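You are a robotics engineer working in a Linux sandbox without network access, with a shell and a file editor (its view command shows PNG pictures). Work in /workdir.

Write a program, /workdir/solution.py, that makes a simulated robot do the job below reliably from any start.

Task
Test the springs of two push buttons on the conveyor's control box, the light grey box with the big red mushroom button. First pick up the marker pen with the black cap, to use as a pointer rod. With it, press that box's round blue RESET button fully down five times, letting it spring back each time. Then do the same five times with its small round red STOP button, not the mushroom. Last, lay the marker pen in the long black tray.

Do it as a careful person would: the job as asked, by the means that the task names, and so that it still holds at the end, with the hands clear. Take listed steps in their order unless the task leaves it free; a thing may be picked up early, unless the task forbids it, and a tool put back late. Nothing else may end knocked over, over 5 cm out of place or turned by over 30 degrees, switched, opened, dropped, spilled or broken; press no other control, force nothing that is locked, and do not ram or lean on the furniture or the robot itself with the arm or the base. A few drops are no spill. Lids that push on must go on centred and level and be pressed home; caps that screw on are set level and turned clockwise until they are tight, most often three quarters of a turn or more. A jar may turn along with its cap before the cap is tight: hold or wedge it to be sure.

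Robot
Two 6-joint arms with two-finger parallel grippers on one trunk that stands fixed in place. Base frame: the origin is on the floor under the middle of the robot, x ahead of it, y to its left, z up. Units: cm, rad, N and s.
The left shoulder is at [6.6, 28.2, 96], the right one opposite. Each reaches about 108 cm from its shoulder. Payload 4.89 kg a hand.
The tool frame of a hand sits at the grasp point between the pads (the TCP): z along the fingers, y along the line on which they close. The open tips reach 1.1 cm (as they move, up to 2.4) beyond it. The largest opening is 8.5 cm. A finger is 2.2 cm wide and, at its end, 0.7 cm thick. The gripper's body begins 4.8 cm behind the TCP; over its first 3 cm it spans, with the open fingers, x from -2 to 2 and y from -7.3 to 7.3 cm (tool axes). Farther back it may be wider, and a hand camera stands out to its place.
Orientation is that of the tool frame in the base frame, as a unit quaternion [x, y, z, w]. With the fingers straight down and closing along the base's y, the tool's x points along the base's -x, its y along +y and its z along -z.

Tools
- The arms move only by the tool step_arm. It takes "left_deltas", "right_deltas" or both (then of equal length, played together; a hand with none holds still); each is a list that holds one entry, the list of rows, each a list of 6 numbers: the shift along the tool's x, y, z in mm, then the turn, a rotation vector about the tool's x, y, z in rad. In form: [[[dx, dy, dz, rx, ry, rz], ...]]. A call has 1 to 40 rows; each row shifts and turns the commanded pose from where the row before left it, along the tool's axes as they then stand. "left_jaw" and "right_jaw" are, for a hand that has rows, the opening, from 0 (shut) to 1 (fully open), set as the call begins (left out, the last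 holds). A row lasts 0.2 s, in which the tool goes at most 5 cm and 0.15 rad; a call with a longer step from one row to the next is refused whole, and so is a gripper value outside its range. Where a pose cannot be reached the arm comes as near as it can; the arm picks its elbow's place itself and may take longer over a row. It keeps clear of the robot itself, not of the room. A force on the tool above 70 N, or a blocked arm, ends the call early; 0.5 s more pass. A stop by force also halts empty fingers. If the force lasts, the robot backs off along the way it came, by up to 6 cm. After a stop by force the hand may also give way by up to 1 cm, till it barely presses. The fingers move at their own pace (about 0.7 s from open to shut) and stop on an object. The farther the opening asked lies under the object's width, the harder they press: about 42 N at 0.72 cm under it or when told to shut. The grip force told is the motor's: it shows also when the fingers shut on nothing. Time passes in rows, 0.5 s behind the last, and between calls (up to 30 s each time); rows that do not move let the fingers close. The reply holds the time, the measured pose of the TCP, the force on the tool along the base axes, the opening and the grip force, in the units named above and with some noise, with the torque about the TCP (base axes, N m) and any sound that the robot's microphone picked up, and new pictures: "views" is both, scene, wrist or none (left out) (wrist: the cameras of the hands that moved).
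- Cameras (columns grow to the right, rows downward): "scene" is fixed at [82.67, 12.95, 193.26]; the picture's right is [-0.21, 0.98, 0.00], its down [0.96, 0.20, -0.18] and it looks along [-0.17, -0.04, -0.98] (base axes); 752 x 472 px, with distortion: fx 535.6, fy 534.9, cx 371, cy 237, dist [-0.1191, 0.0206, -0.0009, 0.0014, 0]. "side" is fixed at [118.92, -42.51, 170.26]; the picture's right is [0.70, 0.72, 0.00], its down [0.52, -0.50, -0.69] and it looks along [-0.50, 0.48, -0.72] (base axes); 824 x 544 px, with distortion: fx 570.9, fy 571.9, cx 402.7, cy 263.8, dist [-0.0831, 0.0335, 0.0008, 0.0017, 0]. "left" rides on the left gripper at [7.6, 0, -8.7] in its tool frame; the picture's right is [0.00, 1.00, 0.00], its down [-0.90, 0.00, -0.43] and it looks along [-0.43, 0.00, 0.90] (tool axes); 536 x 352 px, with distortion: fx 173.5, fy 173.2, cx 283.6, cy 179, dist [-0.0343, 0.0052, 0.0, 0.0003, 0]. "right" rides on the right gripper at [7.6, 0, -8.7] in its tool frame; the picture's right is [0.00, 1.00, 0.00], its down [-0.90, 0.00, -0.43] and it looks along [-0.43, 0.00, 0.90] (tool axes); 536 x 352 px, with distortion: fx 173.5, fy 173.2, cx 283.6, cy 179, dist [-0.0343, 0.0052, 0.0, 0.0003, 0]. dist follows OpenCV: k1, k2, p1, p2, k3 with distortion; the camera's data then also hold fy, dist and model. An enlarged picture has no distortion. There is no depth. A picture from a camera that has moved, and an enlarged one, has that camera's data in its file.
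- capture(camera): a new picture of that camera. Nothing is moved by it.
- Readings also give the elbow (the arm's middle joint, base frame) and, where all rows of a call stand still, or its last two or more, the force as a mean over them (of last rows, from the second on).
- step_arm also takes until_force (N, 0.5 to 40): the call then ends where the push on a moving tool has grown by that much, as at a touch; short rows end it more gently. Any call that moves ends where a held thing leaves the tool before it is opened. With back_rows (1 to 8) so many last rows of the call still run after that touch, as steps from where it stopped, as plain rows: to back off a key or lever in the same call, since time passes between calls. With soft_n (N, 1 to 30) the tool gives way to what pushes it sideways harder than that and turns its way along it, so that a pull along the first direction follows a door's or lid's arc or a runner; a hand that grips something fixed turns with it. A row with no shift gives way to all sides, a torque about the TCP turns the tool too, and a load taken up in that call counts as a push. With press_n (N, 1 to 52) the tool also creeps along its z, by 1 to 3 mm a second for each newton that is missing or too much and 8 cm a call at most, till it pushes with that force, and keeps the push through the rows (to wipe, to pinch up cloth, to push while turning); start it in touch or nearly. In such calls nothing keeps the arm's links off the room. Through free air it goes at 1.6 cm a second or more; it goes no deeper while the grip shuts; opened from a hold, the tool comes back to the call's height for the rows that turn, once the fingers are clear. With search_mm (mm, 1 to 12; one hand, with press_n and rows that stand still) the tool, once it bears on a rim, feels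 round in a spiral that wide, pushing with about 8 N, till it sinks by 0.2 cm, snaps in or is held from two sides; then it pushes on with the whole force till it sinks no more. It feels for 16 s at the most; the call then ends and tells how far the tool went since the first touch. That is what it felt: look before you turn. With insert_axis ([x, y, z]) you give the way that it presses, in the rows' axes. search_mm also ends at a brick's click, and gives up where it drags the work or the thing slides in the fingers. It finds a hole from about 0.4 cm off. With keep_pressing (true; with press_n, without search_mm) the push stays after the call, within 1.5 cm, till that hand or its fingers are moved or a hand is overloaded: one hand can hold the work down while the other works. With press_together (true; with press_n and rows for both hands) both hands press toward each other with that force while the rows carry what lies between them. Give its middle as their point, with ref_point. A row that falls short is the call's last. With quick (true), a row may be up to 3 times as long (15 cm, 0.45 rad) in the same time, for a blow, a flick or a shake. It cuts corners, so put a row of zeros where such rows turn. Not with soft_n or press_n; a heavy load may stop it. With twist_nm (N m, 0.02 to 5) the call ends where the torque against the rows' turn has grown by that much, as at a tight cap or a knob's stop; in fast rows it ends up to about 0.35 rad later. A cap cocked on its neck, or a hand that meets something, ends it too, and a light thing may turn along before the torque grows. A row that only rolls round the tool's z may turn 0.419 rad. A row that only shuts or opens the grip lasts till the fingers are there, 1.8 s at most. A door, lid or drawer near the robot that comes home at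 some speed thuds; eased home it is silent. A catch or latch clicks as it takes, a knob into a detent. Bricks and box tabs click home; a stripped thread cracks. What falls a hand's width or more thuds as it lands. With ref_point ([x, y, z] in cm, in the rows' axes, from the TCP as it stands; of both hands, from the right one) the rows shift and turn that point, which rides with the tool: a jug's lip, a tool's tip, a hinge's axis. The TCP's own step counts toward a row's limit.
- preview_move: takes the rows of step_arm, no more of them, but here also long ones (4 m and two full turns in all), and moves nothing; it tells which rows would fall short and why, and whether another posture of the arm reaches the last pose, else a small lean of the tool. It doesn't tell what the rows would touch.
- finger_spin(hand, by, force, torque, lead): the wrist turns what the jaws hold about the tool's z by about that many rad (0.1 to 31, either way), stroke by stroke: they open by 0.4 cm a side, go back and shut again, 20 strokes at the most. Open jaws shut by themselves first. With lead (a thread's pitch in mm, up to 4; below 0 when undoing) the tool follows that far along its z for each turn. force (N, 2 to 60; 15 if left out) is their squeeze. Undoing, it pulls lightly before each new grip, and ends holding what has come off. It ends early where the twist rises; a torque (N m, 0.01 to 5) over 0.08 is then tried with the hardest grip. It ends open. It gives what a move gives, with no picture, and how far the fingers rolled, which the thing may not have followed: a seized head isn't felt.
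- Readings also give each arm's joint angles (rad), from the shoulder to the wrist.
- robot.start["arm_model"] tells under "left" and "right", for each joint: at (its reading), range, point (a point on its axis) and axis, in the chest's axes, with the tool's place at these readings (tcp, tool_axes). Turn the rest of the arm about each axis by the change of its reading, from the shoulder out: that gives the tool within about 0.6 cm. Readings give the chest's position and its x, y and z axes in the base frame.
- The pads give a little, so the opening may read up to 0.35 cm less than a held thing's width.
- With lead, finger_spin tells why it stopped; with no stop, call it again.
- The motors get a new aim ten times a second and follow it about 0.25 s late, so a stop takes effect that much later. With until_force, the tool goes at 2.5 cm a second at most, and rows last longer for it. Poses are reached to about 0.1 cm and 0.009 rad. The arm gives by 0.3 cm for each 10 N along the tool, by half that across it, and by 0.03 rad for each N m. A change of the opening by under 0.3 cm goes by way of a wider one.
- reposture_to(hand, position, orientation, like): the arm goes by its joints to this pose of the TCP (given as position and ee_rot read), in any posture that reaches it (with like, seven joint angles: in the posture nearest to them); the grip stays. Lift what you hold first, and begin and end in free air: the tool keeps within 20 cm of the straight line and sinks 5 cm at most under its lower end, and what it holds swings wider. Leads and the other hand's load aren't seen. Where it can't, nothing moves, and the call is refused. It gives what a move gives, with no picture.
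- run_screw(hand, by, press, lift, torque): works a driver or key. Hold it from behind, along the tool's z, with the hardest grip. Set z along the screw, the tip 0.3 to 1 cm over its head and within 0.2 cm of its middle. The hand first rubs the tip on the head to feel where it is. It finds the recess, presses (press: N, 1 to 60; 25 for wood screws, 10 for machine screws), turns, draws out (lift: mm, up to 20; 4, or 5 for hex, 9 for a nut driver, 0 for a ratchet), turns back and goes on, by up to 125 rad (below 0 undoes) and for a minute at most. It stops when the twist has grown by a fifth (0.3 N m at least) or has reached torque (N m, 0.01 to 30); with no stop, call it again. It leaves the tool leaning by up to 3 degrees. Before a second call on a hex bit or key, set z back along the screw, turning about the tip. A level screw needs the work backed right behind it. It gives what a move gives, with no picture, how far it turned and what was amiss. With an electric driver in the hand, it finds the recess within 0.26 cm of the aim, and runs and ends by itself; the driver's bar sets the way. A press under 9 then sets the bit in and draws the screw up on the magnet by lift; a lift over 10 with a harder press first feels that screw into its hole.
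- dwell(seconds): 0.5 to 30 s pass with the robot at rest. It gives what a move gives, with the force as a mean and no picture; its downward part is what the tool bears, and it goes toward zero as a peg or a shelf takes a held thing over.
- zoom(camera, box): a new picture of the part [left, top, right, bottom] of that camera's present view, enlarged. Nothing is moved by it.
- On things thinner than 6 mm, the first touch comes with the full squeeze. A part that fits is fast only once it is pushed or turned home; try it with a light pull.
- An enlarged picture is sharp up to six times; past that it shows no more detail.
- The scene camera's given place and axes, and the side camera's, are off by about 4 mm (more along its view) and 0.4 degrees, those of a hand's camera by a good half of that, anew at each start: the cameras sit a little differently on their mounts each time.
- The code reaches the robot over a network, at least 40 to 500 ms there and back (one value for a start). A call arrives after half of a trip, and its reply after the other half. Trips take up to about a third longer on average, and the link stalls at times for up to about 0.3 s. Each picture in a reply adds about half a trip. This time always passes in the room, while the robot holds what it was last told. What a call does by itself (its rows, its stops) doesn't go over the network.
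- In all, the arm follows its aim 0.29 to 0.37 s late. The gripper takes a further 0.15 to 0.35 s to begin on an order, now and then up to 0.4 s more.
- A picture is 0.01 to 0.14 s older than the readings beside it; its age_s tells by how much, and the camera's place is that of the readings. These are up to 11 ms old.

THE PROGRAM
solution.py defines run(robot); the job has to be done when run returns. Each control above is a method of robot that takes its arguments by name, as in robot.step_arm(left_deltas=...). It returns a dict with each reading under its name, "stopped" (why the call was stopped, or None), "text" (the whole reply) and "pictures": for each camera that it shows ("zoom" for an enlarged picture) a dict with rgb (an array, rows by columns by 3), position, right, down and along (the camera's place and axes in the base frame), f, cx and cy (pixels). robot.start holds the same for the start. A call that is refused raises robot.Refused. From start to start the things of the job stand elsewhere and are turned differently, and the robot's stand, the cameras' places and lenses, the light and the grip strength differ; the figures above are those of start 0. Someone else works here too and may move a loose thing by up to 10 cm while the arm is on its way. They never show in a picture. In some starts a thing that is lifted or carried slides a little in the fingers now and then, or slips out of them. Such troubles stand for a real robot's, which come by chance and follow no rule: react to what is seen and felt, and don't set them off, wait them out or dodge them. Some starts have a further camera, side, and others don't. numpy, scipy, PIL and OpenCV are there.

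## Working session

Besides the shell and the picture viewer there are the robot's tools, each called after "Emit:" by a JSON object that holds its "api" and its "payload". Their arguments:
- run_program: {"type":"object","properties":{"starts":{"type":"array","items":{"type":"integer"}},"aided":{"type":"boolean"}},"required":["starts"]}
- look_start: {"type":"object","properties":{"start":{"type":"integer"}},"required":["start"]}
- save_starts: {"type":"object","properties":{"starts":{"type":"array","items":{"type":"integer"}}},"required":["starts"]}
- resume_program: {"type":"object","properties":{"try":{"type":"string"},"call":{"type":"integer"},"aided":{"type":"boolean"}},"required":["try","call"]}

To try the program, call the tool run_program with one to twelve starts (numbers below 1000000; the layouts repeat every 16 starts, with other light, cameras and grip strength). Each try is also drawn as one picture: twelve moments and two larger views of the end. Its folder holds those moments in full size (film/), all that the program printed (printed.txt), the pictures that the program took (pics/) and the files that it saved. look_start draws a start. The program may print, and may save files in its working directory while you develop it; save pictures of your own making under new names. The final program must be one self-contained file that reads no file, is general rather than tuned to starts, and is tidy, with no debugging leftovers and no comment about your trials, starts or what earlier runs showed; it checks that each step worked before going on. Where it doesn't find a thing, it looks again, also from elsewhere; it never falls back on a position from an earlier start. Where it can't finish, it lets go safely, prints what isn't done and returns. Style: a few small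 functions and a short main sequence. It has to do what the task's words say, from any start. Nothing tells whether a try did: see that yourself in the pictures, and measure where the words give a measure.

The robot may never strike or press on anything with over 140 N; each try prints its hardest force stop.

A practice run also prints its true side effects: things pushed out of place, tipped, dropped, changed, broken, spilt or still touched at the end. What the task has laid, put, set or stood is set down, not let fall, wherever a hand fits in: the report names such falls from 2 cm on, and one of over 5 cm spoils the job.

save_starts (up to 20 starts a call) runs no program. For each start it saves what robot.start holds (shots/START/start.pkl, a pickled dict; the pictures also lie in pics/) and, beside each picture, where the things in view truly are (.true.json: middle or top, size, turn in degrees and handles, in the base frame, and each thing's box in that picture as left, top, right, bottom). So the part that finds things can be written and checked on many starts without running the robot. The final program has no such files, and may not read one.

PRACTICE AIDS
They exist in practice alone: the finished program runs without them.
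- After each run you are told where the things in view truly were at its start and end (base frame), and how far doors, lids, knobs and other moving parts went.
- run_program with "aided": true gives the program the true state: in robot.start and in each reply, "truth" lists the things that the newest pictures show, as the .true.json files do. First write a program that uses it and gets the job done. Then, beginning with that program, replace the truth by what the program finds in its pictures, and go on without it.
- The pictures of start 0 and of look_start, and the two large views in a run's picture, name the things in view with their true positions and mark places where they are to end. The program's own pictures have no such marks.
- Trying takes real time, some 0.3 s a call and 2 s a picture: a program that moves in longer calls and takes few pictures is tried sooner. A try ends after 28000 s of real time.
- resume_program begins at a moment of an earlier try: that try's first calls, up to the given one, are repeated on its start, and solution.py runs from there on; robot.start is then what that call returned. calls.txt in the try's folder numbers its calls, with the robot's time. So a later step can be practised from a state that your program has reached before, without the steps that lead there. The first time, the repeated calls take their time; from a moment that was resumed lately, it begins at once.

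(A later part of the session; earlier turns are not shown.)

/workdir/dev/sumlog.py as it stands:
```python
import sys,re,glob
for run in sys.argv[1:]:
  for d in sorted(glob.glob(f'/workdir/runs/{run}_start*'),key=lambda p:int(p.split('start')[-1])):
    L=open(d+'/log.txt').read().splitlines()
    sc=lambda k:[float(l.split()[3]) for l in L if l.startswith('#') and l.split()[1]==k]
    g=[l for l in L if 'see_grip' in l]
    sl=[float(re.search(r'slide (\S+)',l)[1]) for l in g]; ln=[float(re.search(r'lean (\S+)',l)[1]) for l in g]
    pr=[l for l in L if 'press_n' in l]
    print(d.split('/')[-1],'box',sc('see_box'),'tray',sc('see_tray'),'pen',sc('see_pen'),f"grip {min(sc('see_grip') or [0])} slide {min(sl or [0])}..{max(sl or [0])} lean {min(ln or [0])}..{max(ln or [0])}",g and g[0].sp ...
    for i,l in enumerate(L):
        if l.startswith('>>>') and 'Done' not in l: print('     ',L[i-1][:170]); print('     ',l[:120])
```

```bash
cd /workdir && python dev/sumlog.py 013 | cut -c1-230 | grep -v -e '^ *>>> Trying again: RESET' | awk '!/start12/{print} /start12/{print substr($0,1,20) " ..."}' | head -50; echo; sed -n '9,32p' runs/013_start12/log.txt | cut -c1-180; echo; grep -B4 'Trying' runs/013_start14/log.txt | cut -c1-180; echo; tail -8 runs/013_start15/log.txt | cut -c1-200
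```

```text
013_start6 box [0.88, 0.93] tray [0.85, 0.65, 0.84] pen [0.71, 0.7, 0.77] grip 0.31 slide 0.06..0.22 lean 37.1..41.0 left  end 1 presses 10 clicks 10
013_start7 box [0.82, 0.91] tray [0.6, 0.51, 0.6] pen [0.59, 0.67, 0.71] grip 0.34 slide 0.16..0.35 lean 28.1..37.7 left  end 1 presses 10 clicks 10
013_start8 box [0.85, 0.93] tray [0.71, 0.71, 0.45, 0.71] pen [0.68, 0.73, 0.71, 0.74, 0.7] grip 0.35 slide 0.43..0.55 lean 32.8..39.9 left  end 1 presses 17 clicks 10
        #15 t=53.4 left 4 {'left_jaw': 0.32941176470588235} p=[51.71, -13.81, 82.64] F=[0.0, 0.7, 0.9] w=2.8   [57.8, -6.9, 80.9] 
      >>> Trying again: the fingers did not close on the pen
013_start9 box [0.75, 0.9] tray [0.72, 0.63, 0.71] pen [0.51, 0.65, 0.72] grip 0.35 slide 0.02..0.2 lean 31.4..40.4 right  end 1 presses 11 clicks 10
013_start10 box [0.79, 0.93] tray [0.85, 0.65, 0.85] pen [0.72, 0.7, 0.71] grip 0.34 slide 0.02..0.18 lean 32.6..40.3 right  end 1 presses 12 clicks 10
013_start11 box [0.82, 0.93] tray [0.73, 0.45, 0.73] pen [0.7, 0.68, 0.72] grip 0.35 slide 0.32..0.51 lean 32.5..39.0 left  end 1 presses 15 clicks 10
013_start12 box [0.7 ...
        #24 t=70.0 right 5 {'press_n': 9} p=[78.77, 20.88, 94.7] F=[0.4, -1.1, 8.8] w=1.69   [80.5, 21.0, 93.7] [0.4, -0.0]
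        #49 t=141.1 left 5 {'press_n': 9} p=[78.57, 21.02, 94.73] F=[0.7, 0.0, 10.7] w=1.68   [80.4, 21.1, 93.8] [0.4, -0.0]
        #74 t=208.4 left 5 {'press_n': 9} p=[78.76, 20.94, 94.73] F=[-0.1, -0.9, 9.0] w=1.67   [80.6, 21.1, 93.8] [0.4, -0.0]
        #100 t=274.8 left 5 {'press_n': 9} p=[78.64, 20.95, 94.87] F=[0.2, -0.3, 8.2] w=1.65   [80.4, 21.1, 93.8] [0.4, -0.0]
        #131 t=346.6 left 5 {'press_n': 9} p=[78.55, 20.99, 94.63] F=[-1.2, 1.2, 8.8] w=1.68   [80.4, 21.1, 93.8] [0.4, -0.0]
        #156 t=413.2 left 5 {'press_n': 9} p=[78.73, 21.0, 94.47] F=[-0.5, -0.1, 9.3] w=1.69   [80.5, 21.1, 93.8] [0.4, -0.0]
        #182 t=479.7 left 5 {'press_n': 9} p=[78.72, 20.94, 94.72] F=[-0.3, 0.6, 7.3] w=1.67   [80.5, 21.1, 93.8] [0.4, -0.0]
        #207 t=546.2 left 5 {'press_n': 9} p=[78.76, 21.09, 94.77] F=[0.3, -0.3, 7.5] w=1.7   [80.6, 21.2, 93.8] [0.4, -0.0]
        #237 t=618.4 left 5 {'press_n': 9} p=[78.63, 20.91, 94.86] F=[-0.1, -1.0, 8.5] w=1.69   [80.5, 21.0, 93.8] [0.4, -0.0]
        #262 t=682.0 left 5 {'press_n': 9} p=[78.75, 20.98, 94.78] F=[0.8, 0.7, 10.4] w=1.67   [80.5, 21.1, 93.8] [0.4, -0.0]
        #268 t=698.0 left 4 {'left_jaw': 0.32941176470588235} p=[59.05, 19.94, 82.99] F=[0.1, -0.1, 0.1] w=2.76   [59.3, 20.9, 80.9] 
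      >>> Not done: presses left ['RESET', 'RESET', 'RESET', 'STOP', 'STOP', 'STOP', 'STOP', 'STOP']; the pen was not seen to 
013_start13 box [0.9, 0.94] tray [0.72, 0.73, 0.4, 0.73] pen [0.49, 0.66, 0.64, 0.73, 0.71] grip 0.37 slide -0.04..0.37 lean 37.1..41.1 left  end 1 presses 10 clicks 10
        #15 t=56.2 left 4 {'left_jaw': 0.32941176470588235} p=[55.72, -1.25, 82.63] F=[0.5, -0.8, 0.5] w=2.8   [58.5, -4.8, 80.9] 
      >>> Trying again: the fingers did not close on the pen
013_start14 box [0.8, 0.93] tray [0.68, 0.68, 0.66, 0.68] pen [0.63, 0.66, 0.69, 0.69, 0.66] grip 0.34 slide 0.13..0.41 lean 25.6..38.9 left  end 1 presses 22 clicks 11
        #78 t=157.2 left 5 {'press_n': 9} p=[71.32, 16.0, 94.54] F=[-0.7, 1.3, 8.9] w=1.68   [73.6, 16.1, 93.8] [-0.0, 0.4]
      >>> Trying again: STOP did not go down and come back
013_start15 box [0.81, 0.91] tray [0.57, 0.27, 0.53, 0.21, 0.55] pen [0.67, 0.73, 0.72, 0.74, 0.77] grip 0.3 slide -0.17..0.4 lean 27.4..38.3 left  end 1 presses 11 clicks 10

#15 see_grip right 0.34 err along 0.01 back -0.03 y -0.10 tilt est 2.6 true 0 yaw -41.0 | slide 0.27 lean 37.5 end 1 (0.8s)
#20 see_grip right 0.40 err along 0.30 back -0.05 y -0.11 tilt est 88.4 true 93 yaw 5.0 | slide 0.53 lean 39.1 end 1 (1.0s)
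#22 see_grip right 0.41 err along 0.19 back -0.21 y -0.09 tilt est 89.3 true 91 yaw -24.0 | slide 0.50 lean 38.4 end 1 (0.8s)
  #23 t=68.2 right 5 {'press_n': 9} p=[78.82, 20.91, 94.87] F=[-0.2, 0.7, 2.3] w=1.69 click  [80.5, 21.0, 93.9] [0.26, -0.0]
  #24 t=70.0 right 5 {'press_n': 9} p=[78.77, 20.88, 94.7] F=[0.4, -1.1, 8.8] w=1.69   [80.5, 21.0, 93.7] [0.4, -0.0]
>>> Trying again: RESET did not go down and come back
  #30 t=85.8 right 34 {'until_force': 3} p=[59.15, 19.69, 82.66] F=[0.3, 0.2, 0.7] w=1.69  stopped in row 27 (right hand): the force on the tool change [59.5, 20.6, 81.0] 
  #31 t=87.7 right 4 {'right_jaw': 0.32941176470588235} p=[59.15, 19.69, 82.66] F=[-0.8, 0.1, 0.0] w=2.75   [59.5, 20.6, 80.9] 
#34 see_tray scene 0.58 err [-0.9, 0.17, 0.25] -0.9 at [79.6, -11.0, 80.3] 143 (7.3s)
#35 see_pen scene 0.72 err [-0.6, 0.25, 0.25] 0.4 pitch 0.0 true [59.5, 20.6, 80.9] 80.0 0 at [58.9, 20.8, 81.2] [0.17, 0.99, 0.0] (4.0s)
  #36 t=113.4 left 21 {'left_jaw': 0.47058823529411764} p=[58.71, 20.12, 89.67] F=[0.0, 0.1, 0.0] w=4.0   [59.5, 20.6, 80.9] 
#37 see_pen left 0.71 err [-0.17, -0.19, 0.45] 0.2 pitch 0.2 true [59.5, 20.6, 80.9] 80.0 0 at [59.3, 20.4, 81.4] [0.17, 0.99, 0.0] (2.6s)
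  #39 t=122.8 left 27 {'until_force': 4} p=[59.18, 19.54, 82.44] F=[-0.4, 0.1, 0.5] w=4.0  stopped in row 27 (left hand): the force on the tool changed [59.5, 20.6, 80.9] 
  #41 t=125.9 left 4 {'left_jaw': 0.0} p=[59.18, 19.55, 82.62] F=[0.1, 0.4, -0.7] w=1.68   [59.5, 20.6, 80.9] 
#42 see_grip left 0.36 err along -0.01 back -0.04 y -0.14 tilt est 3.6 true 1 yaw 80.0 | slide 0.34 lean 36.5 end 1 (0.9s)
#45 see_grip left 0.40 err along 0.11 back -0.08 y -0.21 tilt est 89.8 true 94 yaw -5.0 | slide 0.50 lean 36.4 end 1 (0.8s)
#47 see_grip left 0.41 err along 0.14 back -0.12 y -0.10 tilt est 90.0 true 94 yaw -4.0 | slide 0.49 lean 36.2 end 1 (0.8s)
  #48 t=139.3 left 5 {'press_n': 9} p=[78.6, 21.02, 94.78] F=[0.4, 0.1, 2.7] w=1.68 click  [80.4, 21.1, 93.8] [0.37, -0.0]
  #49 t=141.1 left 5 {'press_n': 9} p=[78.57, 21.02, 94.73] F=[0.7, 0.0, 10.7] w=1.68   [80.4, 21.1, 93.8] [0.4, -0.0]
>>> Trying again: RESET did not go down and come back
  #54 t=155.5 left 34 {'until_force': 3} p=[59.24, 19.87, 82.7] F=[-0.4, -0.9, 0.5] w=1.68  stopped in row 25 (left hand): the force on the tool changed [59.6, 20.8, 80.9] 
  #55 t=157.4 left 4 {'left_jaw': 0.32941176470588235} p=[59.26, 20.02, 82.72] F=[-0.2, 0.0, 0.1] w=2.76   [59.5, 20.9, 80.9] 
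#58 see_tray scene 0.58 err [-0.89, 0.16, 0.25] -1.0 at [79.6, -11.0, 80.3] 143 (4.4s)
#59 see_pen scene 0.72 err [-0.49, 0.23, 0.25] 0.3 pitch -0.0 true [59.5, 20.9, 80.9] 81.0 0 at [59.0, 21.1, 81.2] [0.15, 0.99, -0.0] (3.8s)

  #72 t=148.2 left 5 {'press_n': 9} p=[71.36, 15.83, 94.63] F=[-1.0, 0.4, 8.4] w=1.68   [73.6, 16.0, 93.8] [-0.0, 0.4]
#76 see_grip left 0.41 err along -0.00 back 0.06 y -0.06 tilt est 89.6 true 95 yaw -1.0 | slide 0.26 lean 33.2 end 1 (0.8s)
  #77 t=155.2 left 5 {'press_n': 9} p=[71.36, 16.01, 94.56] F=[0.2, 0.0, 3.3] w=1.68 click  [73.6, 16.1, 93.8] [-0.0, 0.4]
  #78 t=157.2 left 5 {'press_n': 9} p=[71.32, 16.0, 94.54] F=[-0.7, 1.3, 8.9] w=1.68   [73.6, 16.1, 93.8] [-0.0, 0.4]
>>> Trying again: STOP did not go down and come back

  #90 t=202.2 left 4 {'left_jaw': 0.0} p=[82.77, -12.24, 83.0] F=[-0.5, -0.9, -0.2] w=1.67   [85.1, -16.8, 81.3] 
#91 see_grip left 0.30 err along -4.43 back 0.40 y -0.21 tilt est 5.5 true 1 yaw -61.0 | slide -0.17 lean 37.9 end -1 (0.5s)
#94 see_tray left 0.21 err [-0.27, 0.13, 0.13] -0.1 at [90.6, -19.2, 80.1] 157 (1.7s)
  #96 t=216.3 left 31 {'until_force': 3} p=[84.87, -16.2, 83.43] F=[-1.1, -0.2, 0.3] w=1.67  stopped in row 22 (left hand): the force on the tool changed [87.2, -20.5, 82.2] 
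  #97 t=218.4 left 4 {'left_jaw': 0.32941176470588235} p=[84.87, -16.2, 83.44] F=[-1.2, -0.1, -1.2] w=2.77   [87.2, -20.5, 82.2] 
#100 see_tray scene 0.55 err [-0.32, 0.08, 0.13] -1.2 at [90.6, -19.2, 80.1] 156 (4.4s)
#101 see_pen scene 0.77 err [0.07, 0.52, -0.77] 6.0 pitch -0.0 true [87.2, -20.5, 82.2] -60.0 8 at [87.3, -20.0, 81.4] [0.59, -0.81, -0.0] (4.2s)
>>> Done.
```

```bash
cd /workdir; ls; ls dev runs; wc -l dev/*.py; cat dev/core.py
```

```text
__pycache__
dev
pics
runs
shots
solution.py
start0
summ.py
dev:
aided.py
base.py
build.sh
core.py
exp2.py
gather.py
job.py
m1.py
m2.py
mont.py
offline.py
plan.py
rec.py
replay.py
sumlog.py
t_plan.py
t_re.py
t_tray.py
t_vis.py
vision.py
vision_old.py

runs:
002_start0
003_start0
004_start1
004_start2
004_start3
004_start4
005_start1
005_start2
005_start4
009_start11
009_start25
009_start3
009_start4
009_start67
009_start9
010_start0
011_start0
012_start0
012_start1
012_start2
012_start3
012_start4
012_start5
013_start10
013_start11
013_start12
013_start13
013_start14
013_start15
013_start6
013_start7
013_start8
013_start9
   63 dev/aided.py
   30 dev/base.py
  299 dev/core.py
   57 dev/exp2.py
   35 dev/gather.py
  225 dev/job.py
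   19 dev/m1.py
    9 dev/m2.py
   15 dev/mont.py
   15 dev/offline.py
   73 dev/plan.py
   56 dev/rec.py
   12 dev/replay.py
   11 dev/sumlog.py
   16 dev/t_plan.py
   14 dev/t_re.py
   61 dev/t_tray.py
   32 dev/t_vis.py
  235 dev/vision.py
  147 dev/vision_old.py
 1424 total
import contextlib
import copy
import itertools
from collections import namedtuple
from functools import partial

import cv2
import numpy as np
from scipy import ndimage
from scipy.spatial.transform import Rotation

UP = np.array([0.0, 0.0, 1.0])
DOWNWARD = np.diag([-1.0, 1.0, -1.0])
CRUISE_HEIGHT = 118.0

# Shapes of the things, in cm. Places along the pen count from its middle toward the cap.
PEN_HALF, PEN_RADIUS, BARREL_RADIUS, END_RADIUS, CAP_EDGE, PLUG_EDGE = 6.75, 0.9, 0.85, 0.6, 1.85, -5.95
TRAY_OUTER, TRAY_INNER, TRAY_RIM, TRAY_FLOOR = np.array([14.5, 6.75]), np.array([14.0, 6.25]), 2.2, 0.4
BUTTON_RADIUS, BUTTON_HEIGHT, BUTTON_TOP, BUTTON_TRAVEL, CONVEYOR_TOP = 1.1, 1.2, 7.4, 0.4, 12.9
# Places at the station count from the table top under the STOP button.
BUTTONS = {"STOP": (0.0, 0.0, BUTTON_TOP), "RESET": (7.2, 0.0, BUTTON_TOP), "START": (0.0, 5.5, BUTTON_TOP)}
MUSHROOM = (9.5, 12.5, 9.8)
FIXTURES = {  # x from, x to, y from, y to, height
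    "box": (-5.0, 15.0, -10.0, 17.0, 6.0),
    "toggles": (-2.6, 8.2, -6.9, -5.1, 10.4),
    "main switch and mushroom": (-2.0, 12.0, 10.0, 15.0, 10.5),
    "dial": (5.6, 8.8, 3.9, 7.1, 8.8),
    "display": (12.5, 15.5, -7.5, 7.0, 11.5),
    "conveyor": (7.4, 70.0, -54.5, -12.0, CONVEYOR_TOP),
    "rail": (10.0, 70.0, -55.0, -50.0, 18.0),
    "scale": (-5.0, 17.0, 19.5, 37.0, 2.0),
    "test rig": (-6.0, 7.0, -77.0, -56.0, 6.0),
}
# The hand as balls in its tool frame: x, y, z, radius.
FINGER_BALLS = [(0, s * y, z, r) for s in (-1, 1) for y, z, r in ((1.7, 1.3, 1.1), (2.0, -0.8, 1.2))]
HAND_BALLS = [(0, s * y, z, r) for s in (-1, 1) for y, z, r in ((2.6, -3.5, 1.8), (4.0, -6.5, 2.1))] + [
    (0, 0, -7, 2.8), (0, 0, -12.5, 4), (0, 0, -18, 4.2), (0, 0, -24, 5), (0, 0, -28, 4.5),
    (-4.0, 0, -10, 2.6), (8, 0, -10, 2.2)]
FINGER_TIP, FINGER_HALF_WIDTH, PINCH = 2.35, 1.1, np.array([-0.4, 0.0, 1.6])


def norm(v):
    return np.linalg.norm(v, axis=-1)


def unit(v):
    return v / norm(v)[..., None]


def dot(a, b):
    return np.sum(a * b, axis=-1)


def heading(yaw):
    return np.stack([np.cos(yaw), np.sin(yaw), np.zeros_like(yaw)], -1)


def turn(axis, angle):
    v = np.asarray(axis) * np.asarray(angle)[..., None]
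    return Rotation.from_rotvec(v.reshape(-1, 3)).as_matrix().reshape(*v.shape, 3)


def frame(x, z):
    x, z = np.broadcast_arrays(x, z)
    return np.stack([x, np.cross(z, x), z], -1)


def grid(*axes):
    return [a.ravel() for a in np.meshgrid(*axes, indexing="ij")]


class Block(namedtuple("Block", "centre yaw half top")):
    """An upright box standing on the floor."""

    def local(self, points):
        return ((points - self.centre) @ turn(UP, self.yaw))[..., :2]

    def beyond(self, points):
        """How far places lie outside its footprint."""
        return (np.abs(self.local(points)) - self.half).max(-1)

    def distance(self, points):
        beyond = np.concatenate([np.abs(self.local(points)) - self.half, points[..., 2:] - self.centre[2] - self.top], -1)
        return np.linalg.norm(np.maximum(beyond, 0), axis=-1) + np.minimum(beyond.max(-1), 0)

    def hit(self, origin, rays):
        """Which rays from origin meet it."""
        R = turn(UP, self.yaw)
        faces = np.array([[*-self.half, 0], [*self.half, self.top]]) - (origin - self.centre) @ R
        crossings = faces / (rays @ R + 1e-9)[..., None, :]
        return np.maximum(crossings.min(-2).max(-1), 0) < crossings.max(-2).min(-1)


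class Linkage:
    """Closed-form posture of one arm, elbow up."""

    def __init__(self, model, chest):
        points, across = np.array(model["point"]), np.array(model["axis"][1])
        flat = points - np.outer(points @ across, across)
        self.base = points[0] + chest
        self.offset = (points[6] - points[0]) @ across
        self.upper, self.fore = (np.linalg.norm(flat[i] - flat[j]) for i, j in ((3, 1), (4, 3)))
        self.hinge = abs((points[6] - points[5]) @ model["axis"][5])
        self.tool = abs((points[5] - model["tcp"]) @ model["axis"][6])
        self.roll_limit = model["range"][6][1]

    def wrist(self, p, z):
        w = p - self.tool * z - self.base
        yaw = np.arctan2(w[..., 1], w[..., 0]) - np.arcsin(np.clip(self.offset / np.hypot(w[..., 0], w[..., 1]), -1, 1))
        across = heading(yaw + np.pi / 2)
        return w, across, unit(np.cross(z, across))

    def roll(self, p, R):
        hinge = self.wrist(p, R[..., 2])[2]
        return np.arctan2(dot(R[..., 1], hinge), -dot(R[..., 0], hinge))

    def rolled(self, p, z, roll):
        hinge = self.wrist(p, z)[2]
        return frame(-np.cos(roll)[..., None] * hinge - np.sin(roll)[..., None] * np.cross(z, hinge), z)

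    def posture(self, p, R):
        """Ease of the poses (below 0 out of reach, from 1 on comfortable) and points along the links."""
        w, across, hinge = self.wrist(p, R[..., 2])
        outer = w - self.hinge * hinge
        inner = outer - self.offset * across
        span = np.linalg.norm(inner, axis=-1)
        lift = np.arccos(np.clip((span**2 + self.upper**2 - self.fore**2) / (2 * span * self.upper), -1, 1))
        elbow = self.upper * (np.cos(lift)[..., None] * unit(inner) + np.sin(lift)[..., None] * np.cross(unit(inner), across))
        ease = np.min([(self.upper + self.fore - 0.7 - span) / 4, (span - 22) / 12,
                       (self.roll_limit - 0.05 - np.abs(self.roll(p, R))) / 0.2,
                       (0.92 - np.abs(dot(R[..., 2], across))) / 0.15], axis=0)
        return ease, self.base + np.stack([outer, inner, (2 * inner + elbow) / 3], -2)


class Grip(namedtuple("Grip", "centre axis end")):
    """The pen in the tool frame; axis points to the pressing end, which is the cap (end 1) or the tail (-1)."""

    @classmethod
    def leaning(cls, lean, end=1):
        """The grip that a hand leaning by this angle gets on a lying pen."""
        axis, back = np.array([np.cos(lean), 0, np.sin(lean)]), np.array([np.sin(lean), 0, -np.cos(lean)])
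        depth = PEN_RADIUS - 0.15
        along = (min(depth / np.tan(lean + 1e-6), 2 * FINGER_HALF_WIDTH) - depth * np.tan(lean)) / 2
        return cls(np.array([-FINGER_HALF_WIDTH, 0, FINGER_TIP]) + depth * back + along * axis, axis, end)

    def balls(self):
        return [(*(self.centre + s * self.axis), PEN_RADIUS) for s in np.linspace(-6, 6, 9)]

    def pose(self, centre, axis, back):
        """Tool poses that put the pen at centre along axis, with the hand on its `back` side."""
        R = frame(axis, back) @ frame(self.axis, unit(np.cross([0, 1, 0], self.axis))).T
        return centre - R @ self.centre, R


Pen = namedtuple("Pen", "centre axis")  # axis points to the cap


class Room:
    """The table and what stands on it, placed by the control box."""

    def __init__(self, origin, yaw):
        self.origin, self.yaw, self.tray = origin, yaw, None
        self.table = origin[2]

    def point(self, local):
        return self.origin + np.asarray(local) @ turn(UP, self.yaw).T

    def blocks(self):
        return {name: Block(self.point([(x0 + x1) / 2, (y0 + y1) / 2, 0]), self.yaw, np.array([x1 - x0, y1 - y0]) / 2, top)
                for name, (x0, x1, y0, y1, top) in FIXTURES.items()}

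    def surface(self, points):
        """The height of what a pen would lie on at these places."""
        floors = [(self.blocks()[name], self.table + top) for name, top in (("box", 6.0), ("conveyor", 10.0), ("scale", 2.0))]
        floors.append((self.tray, self.tray.centre[2] + TRAY_FLOOR))
        return np.max([np.where(block.beyond(points) < 0, top, self.table) for block, top in floors], axis=0)

    def gap(self, points, radii, loose=False):
        """Smallest distance of balls from the fixed things, with `loose` from the tray too."""
        blocks = [*self.blocks().values()] + ([self.tray] if loose and self.tray else [])
        return np.min([(b.distance(points) - radii).min(-1) for b in blocks], axis=0)


def placed(balls, p, R):
    balls = np.array(balls, float)
    return p[..., None, :] + balls[:, :3] @ np.swapaxes(R, -1, -2), balls[:, 3]


class Failed(Exception):
    """A step did not work."""


class Arm:
    def __init__(self, robot, name):
        self.robot, self.name, self.reading, self.grip = robot, name, robot.start, None
        self.side = 1 if name == "left" else -1
        self.linkage = Linkage(robot.start["arm_model"][name], np.array(robot.start["chest position"]))

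    def read(self, what):
        return np.array(self.reading[f"{self.name}_{what}"], float)

    @property
    def pose(self):
        return self.read("position"), Rotation.from_quat(self.read("ee_rot")).as_matrix()

    @property
    def tip(self):
        p, R = self.pose
        return p + R @ (self.grip.centre + PEN_HALF * self.grip.axis)

    def balls(self):
        return HAND_BALLS + FINGER_BALLS + (self.grip.balls() if self.grip else [])

    def unhidden(self, view):
        """The part of a view that neither this hand nor its pen covers."""
        return view.without(placed(self.balls(), *self.pose))

    def rating(self, room, p, R):
        """How well the arm takes these poses: below 0 not at all, from 1 on with room to spare."""
        ease, links = self.linkage.posture(p, R)
        hand, radii = placed(HAND_BALLS, p, R)
        gap = np.min([room.gap(hand, radii), room.gap(links, 6.0) - 1, (links[..., 2] - 7 - room.table).min(-1)], axis=0)
        return np.minimum(ease, (gap - 0.5) / 2)

    def follow(self, ps, Rs, jaw=None, **options):
        """Moves the tool through these poses; returns why it was stopped, if it was."""
        p, R = self.pose
        rows = []
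        for q, S in zip(ps, Rs):
            rows.append([*(10 * R.T @ (q - p)), *Rotation.from_matrix(R.T @ S).as_rotvec()])
            p, R = q, S
        if jaw is not None:
            options[f"{self.name}_jaw"] = jaw / 8.5
        for part in np.array_split(np.array(rows), -(-len(rows) // 40)):
            self.reading = self.robot.step_arm(**{f"{self.name}_deltas": [part.tolist()]}, **options)
            if self.grip and self.read("gripper_width") < 1.0:
                self.grip = None
                raise Failed("the pen slipped out of the fingers")
            if self.reading["stopped"]:
                return self.reading["stopped"]

    def shift(self, by, step=4.0, rest=0, **options):
        p, R = self.pose
        n = int(np.linalg.norm(by) / step) + 1
        parts = [*np.arange(1, n + 1) / n] + [1.0] * rest
        return self.follow([p + s * np.asarray(by) for s in parts], [R] * len(parts), **options)

    def sweep(self, p0, R0, p, R):
        """Poses, a row apart, from one pose to another; the last joint never passes its stop."""
        s = np.linspace(0, 1, 300)[:, None]
        roll0, roll = self.linkage.roll(p0, R0), self.linkage.roll(p, R)
        ps = p0 + s * (p - p0)
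        Rs = self.linkage.rolled(ps, unit(R0[:, 2] + s * (R[:, 2] - R0[:, 2])), roll0 + s[:, 0] * (roll - roll0))
        turns = Rotation.from_matrix(np.swapaxes(Rs[:-1], 1, 2) @ Rs[1:]).magnitude()
        rows = np.cumsum(np.maximum(np.linalg.norm(ps[1] - ps[0]) / 3.0, turns / 0.11) + 1e-9)
        picks = 1 + np.searchsorted(rows, np.linspace(0, rows[-1], int(rows[-1]) + 2)[1:])
        return ps[picks], Rs[picks]

    def crossing(self, room, p, R):
        """The ends of the lowest way across to a pose that keeps well clear and within reach."""
        (p0, R0), ways = self.pose, []
        for height in range(6, 38, 2):
            ends = [np.array([*q[:2], max(q[2], room.table + height)]) for q in (p0, p)]
            ps, Rs = self.sweep(ends[0], R0, ends[1], R)
            points, radii = placed(self.balls(), ps, Rs)
            gap = min(room.gap(points, radii, loose=True).min(), (points[..., 2] - radii).min() - room.table - 3)
            ways.append((min(gap - 3, 0) + min(self.rating(room, ps, Rs).min() - 0.3, 0) - 0.002 * height, ends))
        return max(ways, key=lambda way: way[0])[1]

    def travel(self, room, p, R, **options):
        """Goes up, across and down to a pose; straight, while the room is not known."""
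        p0, R0 = self.pose
        up, over = self.crossing(room, p, R) if room else (p0, p)
        legs = [self.sweep(p0, R0, up, R0), self.sweep(up, R0, over, R), self.sweep(over, R, p, R)]
        stopped = self.follow(*map(np.concatenate, zip(*legs)), **options)
        if stopped or norm(self.pose[0] - p) > 2:
            raise Failed(f"the {self.name} arm did not get to {p.round()}: {stopped}")

    def cruise(self, room, x=38, y=58):
        """Takes the hand high up on its own side; by default out of the cameras' way."""
        goal = np.array([x, y * self.side, CRUISE_HEIGHT])
        if norm(goal - self.pose[0]) > 2:
            self.travel(room, goal, DOWNWARD)

    def lower(self, depth, force):
        """Goes gently down by this much at most; says whether it touched something."""
        return bool(self.shift(-depth * UP, step=0.15, until_force=force))

    def release(self):
        self.grip = None
        self.shift(0 * UP, rest=3, jaw=2.8)
        self.shift(6 * UP, step=2)

    def settle(self, p, R):
        for _ in range(3):
            q, S = self.pose
            if norm(q - p) < 0.15 and Rotation.from_matrix(S.T @ R).magnitude() < 0.02:
                return
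            self.follow(*self.sweep(q, S, p, R))
```

```bash
cd /workdir; cat dev/plan.py dev/job.py dev/rec.py dev/build.sh
```

```text
Choice = namedtuple("Choice", "score p R")


def best(score, p, R):
    i = np.argmax(score)
    return Choice(score[i], p[i], R[i])


def press_choice(arm, grip, room, button):
    """The best pose with the pen upright on a button."""
    side = np.radians(np.arange(-100, 101, 10.0))
    p, R = grip.pose(room.point(BUTTONS[button]) + PEN_HALF * UP, -UP, -heading(room.yaw + side))
    return best(np.minimum(arm.rating(room, p - BUTTON_TRAVEL * UP, R), 1) - 0.05 * np.abs(side), p, R)


def lying_poses(grip, centre, axis, bank):
    """Tool poses for a lying pen, the hand banked about the pen's own axis."""
    back = unit(UP - axis[..., 2:] * axis)
    return grip.pose(centre, axis, np.cos(bank)[..., None] * back + np.sin(bank)[..., None] * np.cross(axis, back))


def tray_choice(arm, grip, room):
    """The best pose for laying the pen in the tray."""
    tray = room.tray
    u, v, yaw, bank = grid(np.arange(-9, 9.1, 1.5), np.arange(-4, 4.1, 1.0), np.radians(np.arange(0, 360, 12.0)),
                           np.radians([0, -12, 12, -24, 24]))
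    along = np.abs(heading(yaw)[:, :2])
    spare = np.min(TRAY_INNER - np.abs([u, v]).T - PEN_HALF * along - PEN_RADIUS * along[:, ::-1], axis=1)
    u, v, yaw, bank, spare = (a[spare > 0.5] for a in (u, v, yaw, bank, spare))
    centre = tray.centre + np.stack([u, v, np.full_like(u, TRAY_FLOOR + PEN_RADIUS)], -1) @ turn(UP, tray.yaw).T
    p, R = lying_poses(grip, centre, heading(tray.yaw + yaw), bank)
    fingers, radii = placed(FINGER_BALLS[::2], p, R)
    spare = np.minimum(spare, (TRAY_INNER - np.abs(tray.local(fingers))).min((1, 2)) - radii[0])
    if tray.centre[2] < room.table + CONVEYOR_TOP / 2:
        spare = np.minimum(spare, room.gap(*placed(FINGER_BALLS + grip.balls(), p, R)))
    score = np.minimum(arm.rating(room, p, R), (spare - 0.3) / 1.7)
    return best(np.minimum(score, 1) + 0.02 * np.minimum(spare, 4) - 0.5 * np.abs(bank) - 0.005 * np.abs(u), p, R)


def table_choice(arm, grip, room):
    """The best pose for laying the pen on the free table in front of the box."""
    x, y, yaw = grid(np.arange(-22, -13, 2.0), np.arange(-40, 21, 4.0), np.radians(np.arange(0, 360, 20.0)))
    p, R = lying_poses(grip, room.point(np.stack([x, y, np.full_like(x, PEN_RADIUS)], -1)), heading(yaw), 0 * yaw)
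    spare = room.gap(*placed(FINGER_BALLS + grip.balls(), p, R), loose=True)
    return best(np.minimum(np.minimum(arm.rating(room, p, R), spare / 6), 1) - 0.004 * norm(p - arm.pose[0]), p, R)


def pick_choice(arm, grip, room, pen):
    """The best pose for taking the lying pen with this grip."""
    bank = np.radians([0, -8, 8])
    p, R = lying_poses(grip, pen.centre, grip.end * pen.axis, bank)
    hand, radii = placed(HAND_BALLS, p, R)
    score = np.minimum(arm.rating(room, p, R), (room.tray.distance(hand) - radii).min(-1))
    return best(np.minimum(score, 1) - 4 * np.abs(bank), p, R)


def plan_pick(arms, room, pen, buttons):
    """Chooses the arm and the grip with which as much as possible of what is left can be done."""
    plans = []
    for arm, lean in itertools.product(arms, np.radians([40, 33, 47, 20, 0])):
        grip = Grip.leaning(lean)
        press = min([press_choice(arm, grip, room, b).score for b in buttons] + [1])
        lay = tray_choice(arm, grip, room).score
        for end in (1, -1):
            pick = pick_choice(arm, grip._replace(end=end), room, pen).score
            score = min(pick, press, lay) + 0.3 * pick + 0.1 * end - 0.4 * abs(lean - np.radians(40))
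            plans.append(((pick > 0, press > 0, lay > 0, score), arm, grip._replace(end=end)))
    (possible, *_), arm, grip = max(plans, key=lambda plan: plan[0])
    if not possible:
        raise Failed("the pen lies where no hand can take it")
    return arm, grip


def around(centre, radius):
    return centre + radius * heading(np.linspace(0, 2 * np.pi, 12, endpoint=False))


class Cell:
    """The robot's arms and cameras, and what they have shown of the room."""

    def __init__(self, robot):
        self.robot, self.room, self.offsets, self.first_views = robot, None, {}, {}
        self.arms = [Arm(robot, "left"), Arm(robot, "right")]

    def look(self, camera, points=None):
        """An enlarged view of these places, or of all that the camera sees."""
        first = self.robot.start["pictures"][camera]
        size = np.array(first["rgb"].shape[1::-1])
        box = [0, 0, *size]
        if points is not None:
            for arm in self.arms:
                if arm.name == camera:
                    (p, R), (p0, R0) = arm.pose, Arm(self.robot, camera).pose
                    points = p0 + (points - p) @ R @ R0.T
            pixels = View(first).pixels(points)
            box = [*np.clip(pixels.min(0) - 10, 0, size - 60), *np.clip(pixels.max(0) + 10, 60, size)]
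        view = View(self.robot.zoom(camera=camera, box=[int(b) for b in box])["pictures"]["zoom"])
        view.position += self.offsets.get(camera, 0)
        return view

    def views(self, points=None):
        """Views from the fixed cameras and then from each hand, with the arms out of the way."""
        for arm in self.arms:
            arm.cruise(self.room)
        for camera in ("scene", "side"):
            if camera in self.robot.start["pictures"]:
                yield camera, self.look(camera, points)
        for arm, x in itertools.product(self.arms, (58, 72)):
            arm.cruise(self.room, x, 18)
            view = arm.unhidden(self.look(arm.name))
            arm.cruise(self.room)
            yield (arm.name, x), view

    def find(self, name, see, enough):
        """Looks from one place after another until the thing shows clearly."""
        bench = self.room.point([(x, y, 0) for x in (-38, 36) for y in (-60, 32)])
        for place, view in self.views(bench):
            score, thing = see(view.compare(self.first_views.setdefault(place, view)), self.room)
            if score > enough:
                return thing
        raise Failed(f"the {name} was not found")

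    def find_box(self):
        """Finds the control box from afar, measures it from close by and trues the far camera on it."""
        arm, R = self.arms[0], turn([0, -1, 0], 0.35) @ DOWNWARD
        for camera, view in self.views():
            score, rough = see_box(view)
            if score < 0.4:
                continue
            middle = rough.point([3.5, 2.5, BUTTON_TOP])
            arm.travel(rough, middle - 20 * R[:, 2], R)
            score, room = see_box(self.look(arm.name, around(middle, 12)), near=rough)
            if score > 0.5:
                _, x = refine(partial(box_match, view), np.append(room.origin, room.yaw), [0.7, 0.7, 0, 0], 0.35)
                self.offsets = {camera: room.origin - x[:3]} if camera in ("scene", "side") else {}
                return room
            arm.cruise(rough)
        raise Failed("the control box was not found")

    def feel_grip(self, arm):
        """Measures how the pen sits in the fingers."""
        p, R = arm.pose
        ends = arm.grip.centre + np.outer([-1, 10], arm.grip.axis)
        score, grip = see_grip(self.look(arm.name, p + np.vstack([ends + (0, y, 0) for y in (-3, 3)]) @ R.T), arm.pose, arm.grip)
        if score < 0.12 or abs((grip.centre - PINCH) @ grip.axis) > 2.5:
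            raise Failed("the pen does not sit well in the fingers")
        arm.grip = grip


def lies_in(pen, tray):
    ends = pen.centre + np.outer([-PEN_HALF, PEN_HALF], pen.axis)
    return tray.beyond(ends).max() < 0 and abs(pen.centre[2] - tray.centre[2]) < 4


def approach_pen(cell, pen, buttons):
    """Brings an open hand above the pen, following it if it is moved; returns the arm, its grip and the pen."""
    for _ in range(4):
        arm, grip = plan_pick(cell.arms, cell.room, pen, buttons)
        for other in cell.arms:
            if other is not arm:
                other.cruise(cell.room)
        pick = pick_choice(arm, grip, cell.room, pen)
        arm.travel(cell.room, pick.p + 7 * UP, pick.R, jaw=4.0)
        score, seen = see_pen(cell.look(arm.name, around(pen.centre, 14)), cell.room, near=pen)
        if score < 0.43:
            break
        if norm(seen.centre - pen.centre) < 1.5 and seen.axis @ pen.axis > 0.98:
            return arm, grip, seen
        pen = seen
    raise Failed("the pen was not where it had been seen")


def pick_pen(cell, pen, buttons):
    """Takes the pen by its middle; returns the arm that holds it."""
    arm, grip, pen = approach_pen(cell, pen, buttons)
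    pick = pick_choice(arm, grip, cell.room, pen)
    arm.settle(pick.p + 3 * UP, pick.R)
    if arm.lower(4.0, force=4):
        arm.shift(0.18 * UP)
    else:
        arm.settle(pick.p, pick.R)
    if arm.pose[0][2] > pick.p[2] + 0.8:
        raise Failed("the fingers met something above the pen")
    arm.shift(0 * UP, rest=3, jaw=0.0)
    if not 1.2 < arm.read("gripper_width") < 2.4:
        arm.release()
        raise Failed("the fingers did not close on the pen")
    arm.grip = grip
    try:
        cell.feel_grip(arm)
    except Failed:
        arm.release()
        raise
    arm.shift(3 * UP, step=2)
    return arm


def aim(cell, arm, button, hover):
    """Brings the pen upright and its tip this far above the middle of the button."""
    goal = cell.room.point(BUTTONS[button]) + hover * UP
    for _ in range(4):
        target = press_choice(arm, arm.grip, cell.room, button)
        if target.score < 0:
            raise Failed(f"{button} cannot be pressed with this grip")
        if norm(arm.tip - goal) > 3.5:
            arm.travel(cell.room, target.p + hover * UP, target.R)
        arm.settle(target.p + hover * UP, target.R)
        cell.feel_grip(arm)
        if norm(arm.tip - goal) < 0.35 * max(hover, 1):
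            return
    raise Failed(f"the pen could not be aimed at {button}")


def push(arm, top):
    """Pushes the pen down until it bears firmly; says whether the button with this top went home."""
    for _ in range(2):
        arm.shift(0 * UP, rest=4, press_n=9, insert_axis=arm.grip.axis.tolist())
        clicked = "click" in str(arm.reading.get("heard"))
        if arm.read("force")[2] > 5:
            return clicked or abs(arm.tip[2] - top + BUTTON_TRAVEL) < 0.35
    return clicked


def press_buttons(cell, arm, presses):
    """Does the presses in their order, striking each off the list once the button has gone home."""
    while presses:
        button = presses[0]
        aim(cell, arm, button, hover=3.0)
        while presses and presses[0] == button:
            aim(cell, arm, button, hover=1.0)
            p, R = arm.pose
            home = push(arm, cell.room.point(BUTTONS[button])[2])
            if home:
                presses.pop(0)
            arm.settle(p, R)
            if not home or arm.read("force")[2] > 2.5:
                raise Failed(f"{button} did not go down and come back")
        arm.shift(2 * UP)


def set_down(arm, choice):
    """Lowers the pen from just above this pose until it rests, and lets go."""
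    arm.settle(choice.p + 3 * UP, choice.R)
    if not arm.lower(4.5, force=3) or arm.pose[0][2] > choice.p[2] + 1.2:
        raise Failed("the pen did not come to rest where it should")
    arm.release()


def lay_in_tray(cell, arm):
    """Lays the pen in the tray, following the tray if it is moved."""
    room = cell.room
    for _ in range(4):
        choice = tray_choice(arm, arm.grip, room)
        if choice.score < 0:
            raise Failed("the tray cannot be reached with this grip")
        arm.travel(room, choice.p + 7 * UP, choice.R)
        view = arm.unhidden(cell.look(arm.name, around(room.tray.centre, 24)))
        score, tray = see_tray(view, room, near=room.tray)
        if score < 0.25 or norm(tray.centre - room.tray.centre) + 12 * abs(tray.yaw - room.tray.yaw) < 2:
            return set_down(arm, choice)
        room.tray = tray
    raise Failed("the tray did not stay in its place")


def free_hands(cell):
    """Puts a pen that is still held on the table and takes the hands away."""
    for arm in cell.arms:
        if arm.grip:
            arm.shift(3 * UP)
            choice = table_choice(arm, arm.grip, cell.room)
            arm.travel(cell.room, choice.p + 3 * UP, choice.R)
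            arm.lower(5.0, force=3)
            arm.release()
        arm.cruise(cell.room)


def run(robot):
    cell, presses, laid = Cell(robot), ["RESET"] * 5 + ["STOP"] * 5, False
    for _ in range(10):
        try:
            free_hands(cell)
            cell.room = cell.room or cell.find_box()
            cell.room.tray = cell.find("tray", see_tray, 0.35)
            pen = cell.find("pen", see_pen, 0.45)
            if laid and lies_in(pen, cell.room.tray):
                return print("Done.")
            laid = False
            arm = pick_pen(cell, pen, set(presses))
            press_buttons(cell, arm, presses)
            lay_in_tray(cell, arm)
            laid = True
        except (Failed, robot.Refused) as trouble:
            print(f"Trying again: {trouble}")
    with contextlib.suppress(Failed, robot.Refused):
        free_hands(cell)
    print(f"Not done: presses left {presses}; the pen was not seen to lie in the tray.")


# ---- development recorder
import pickle as _pk, time as _tm, traceback as _tb
_LOG=open('log.txt','w'); _S=[]; _T={}
def _log(*a): print(*a,file=_LOG,flush=True)
def _r(v,n=2): return np.round(np.array(v,float),n).tolist()
class _Robot:
    def __init__(s,r): s.r=r; s.start=r.start; s.Refused=r.Refused; s.n=0; s._t(r.start)
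    def _t(s,x):
        for t in x.get('truth') or []: _T[t['name']]=t
        s.clock=x.get('clock',getattr(s,'clock',0))
    def step_arm(s,**k):
        s.n+=1; x=s.r.step_arm(**k); s._t(x); h='left' if 'left_deltas' in k else 'right'
        o={a:b for a,b in k.items() if 'deltas' not in a and a!='insert_axis'}
        if o or x['stopped'] or x.get('heard'):
            t=_T.get('marker pen',{})
            _log(f"  #{s.n} t={x['clock']} {h} {len(k[h+'_deltas'][0])} {o} p={x[h+'_position']} F={x[h+'_force']} w={x[h+'_gripper_width']} {x.get('heard') or ''} {(x['stopped'] or '')[:60]}",t.get('centre',''),[(_T.get(n) or {}).get('now') for n in ('reset button','belt stop button')] if 'press_n' in o else '')
        return x
    def zoom(s,**k):
        s.n+=1; x=s.r.zoom(**k); s._t(x); s.last=dict(n=s.n,cam=k['camera'],pic=x['pictures']['zoom'],truth=dict(_T)); return x
def _true_pen():
    t=_T.get('marker pen')
    if not t: return None
    lo,hi=t['foot_top_z']; return t
def _wrap(name):
    f=globals()[name]
    def g(view,*a,**k):
        t0=_tm.time(); score,th=f(view,*a,**k); txt=''
        if th and _T:
            if name=='see_box': txt=f"err {_r(th.origin-np.array(_T['belt stop button']['centre'])+[0,0,6.8])} yaw {np.degrees(th.yaw):.1f}"
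            if name=='see_tray': t=_T['black parts tray']; txt=f"err {_r(th.centre-t['top']+[0,0,.4])} {(np.degrees(th.yaw)-t['yaw']+90)%180-90:.1f}"
            if name=='see_pen': t=_T['marker pen']; txt=f"err {_r(th.centre-t['centre'])} {(np.degrees(np.arctan2(th.axis[1],th.axis[0]))-t['yaw']+180)%360-180:.1f} pitch {np.degrees(th.axis[2]):.1f} true {t['centre']} {t['yaw']} {t.get('tilt')}"
            if name=='see_grip':
                t=_T['marker pen']; p,R=a[0]; d=th.centre-R.T@(t['centre']-p)
                txt=f"err along {d@th.axis:.2f} back {d@np.cross([0,1,0],th.axis):.2f} y {d[1]:.2f} tilt est {np.degrees(np.arcsin(abs((R@th.axis)[2]))):.1f} true {t.get('tilt')} yaw {t['yaw']}"
        if th:
            if name=='see_box': txt+=f" at {_r(th.origin)}"
            if name=='see_tray': txt+=f" at {_r(th.centre,1)} {np.degrees(th.yaw):.0f}"
            if name=='see_pen': txt+=f" at {_r(th.centre,1)} {_r(th.axis)}"
            if name=='see_grip': txt+=f" | slide {(th.centre-PINCH)@th.axis:.2f} lean {np.degrees(np.arctan2(th.axis[2],th.axis[0])):.1f} end {th.end}"
        _log(f"#{_RB.last['n']} {name} {_RB.last['cam']} {score:.2f} {txt} ({_tm.time()-t0:.1f}s)")
        _S.append(dict(_RB.last,fn=name,pos=view.position,args=[tuple(x) if isinstance(x,tuple) else dict(origin=x.origin,yaw=x.yaw,tray=x.tray and tuple(x.tray)) for x in (*a,*k.values())]))
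        return score,th
    globals()[name]=g
for _n in ('see_box','see_tray','see_pen','see_grip'): _wrap(_n)
_run=run
def print(*a,**k):
    import builtins
    builtins.print(*a,**k)
    if 'file' not in k: builtins.print('>>>',*a,file=_LOG,flush=True)
def run(robot):
    global _RB
    _RB=_Robot(robot)
    try: _run(_RB)
    finally: _pk.dump(_S,open('S.pkl','wb'))
cd /workdir/dev; if [ "$1" = final ]; then cat core.py plan.py vision.py job.py > ../solution.py; else cat core.py plan.py vision.py job.py rec.py > ../solution.py; fi; python -m py_compile ../solution.py && wc -l ../solution.py
```

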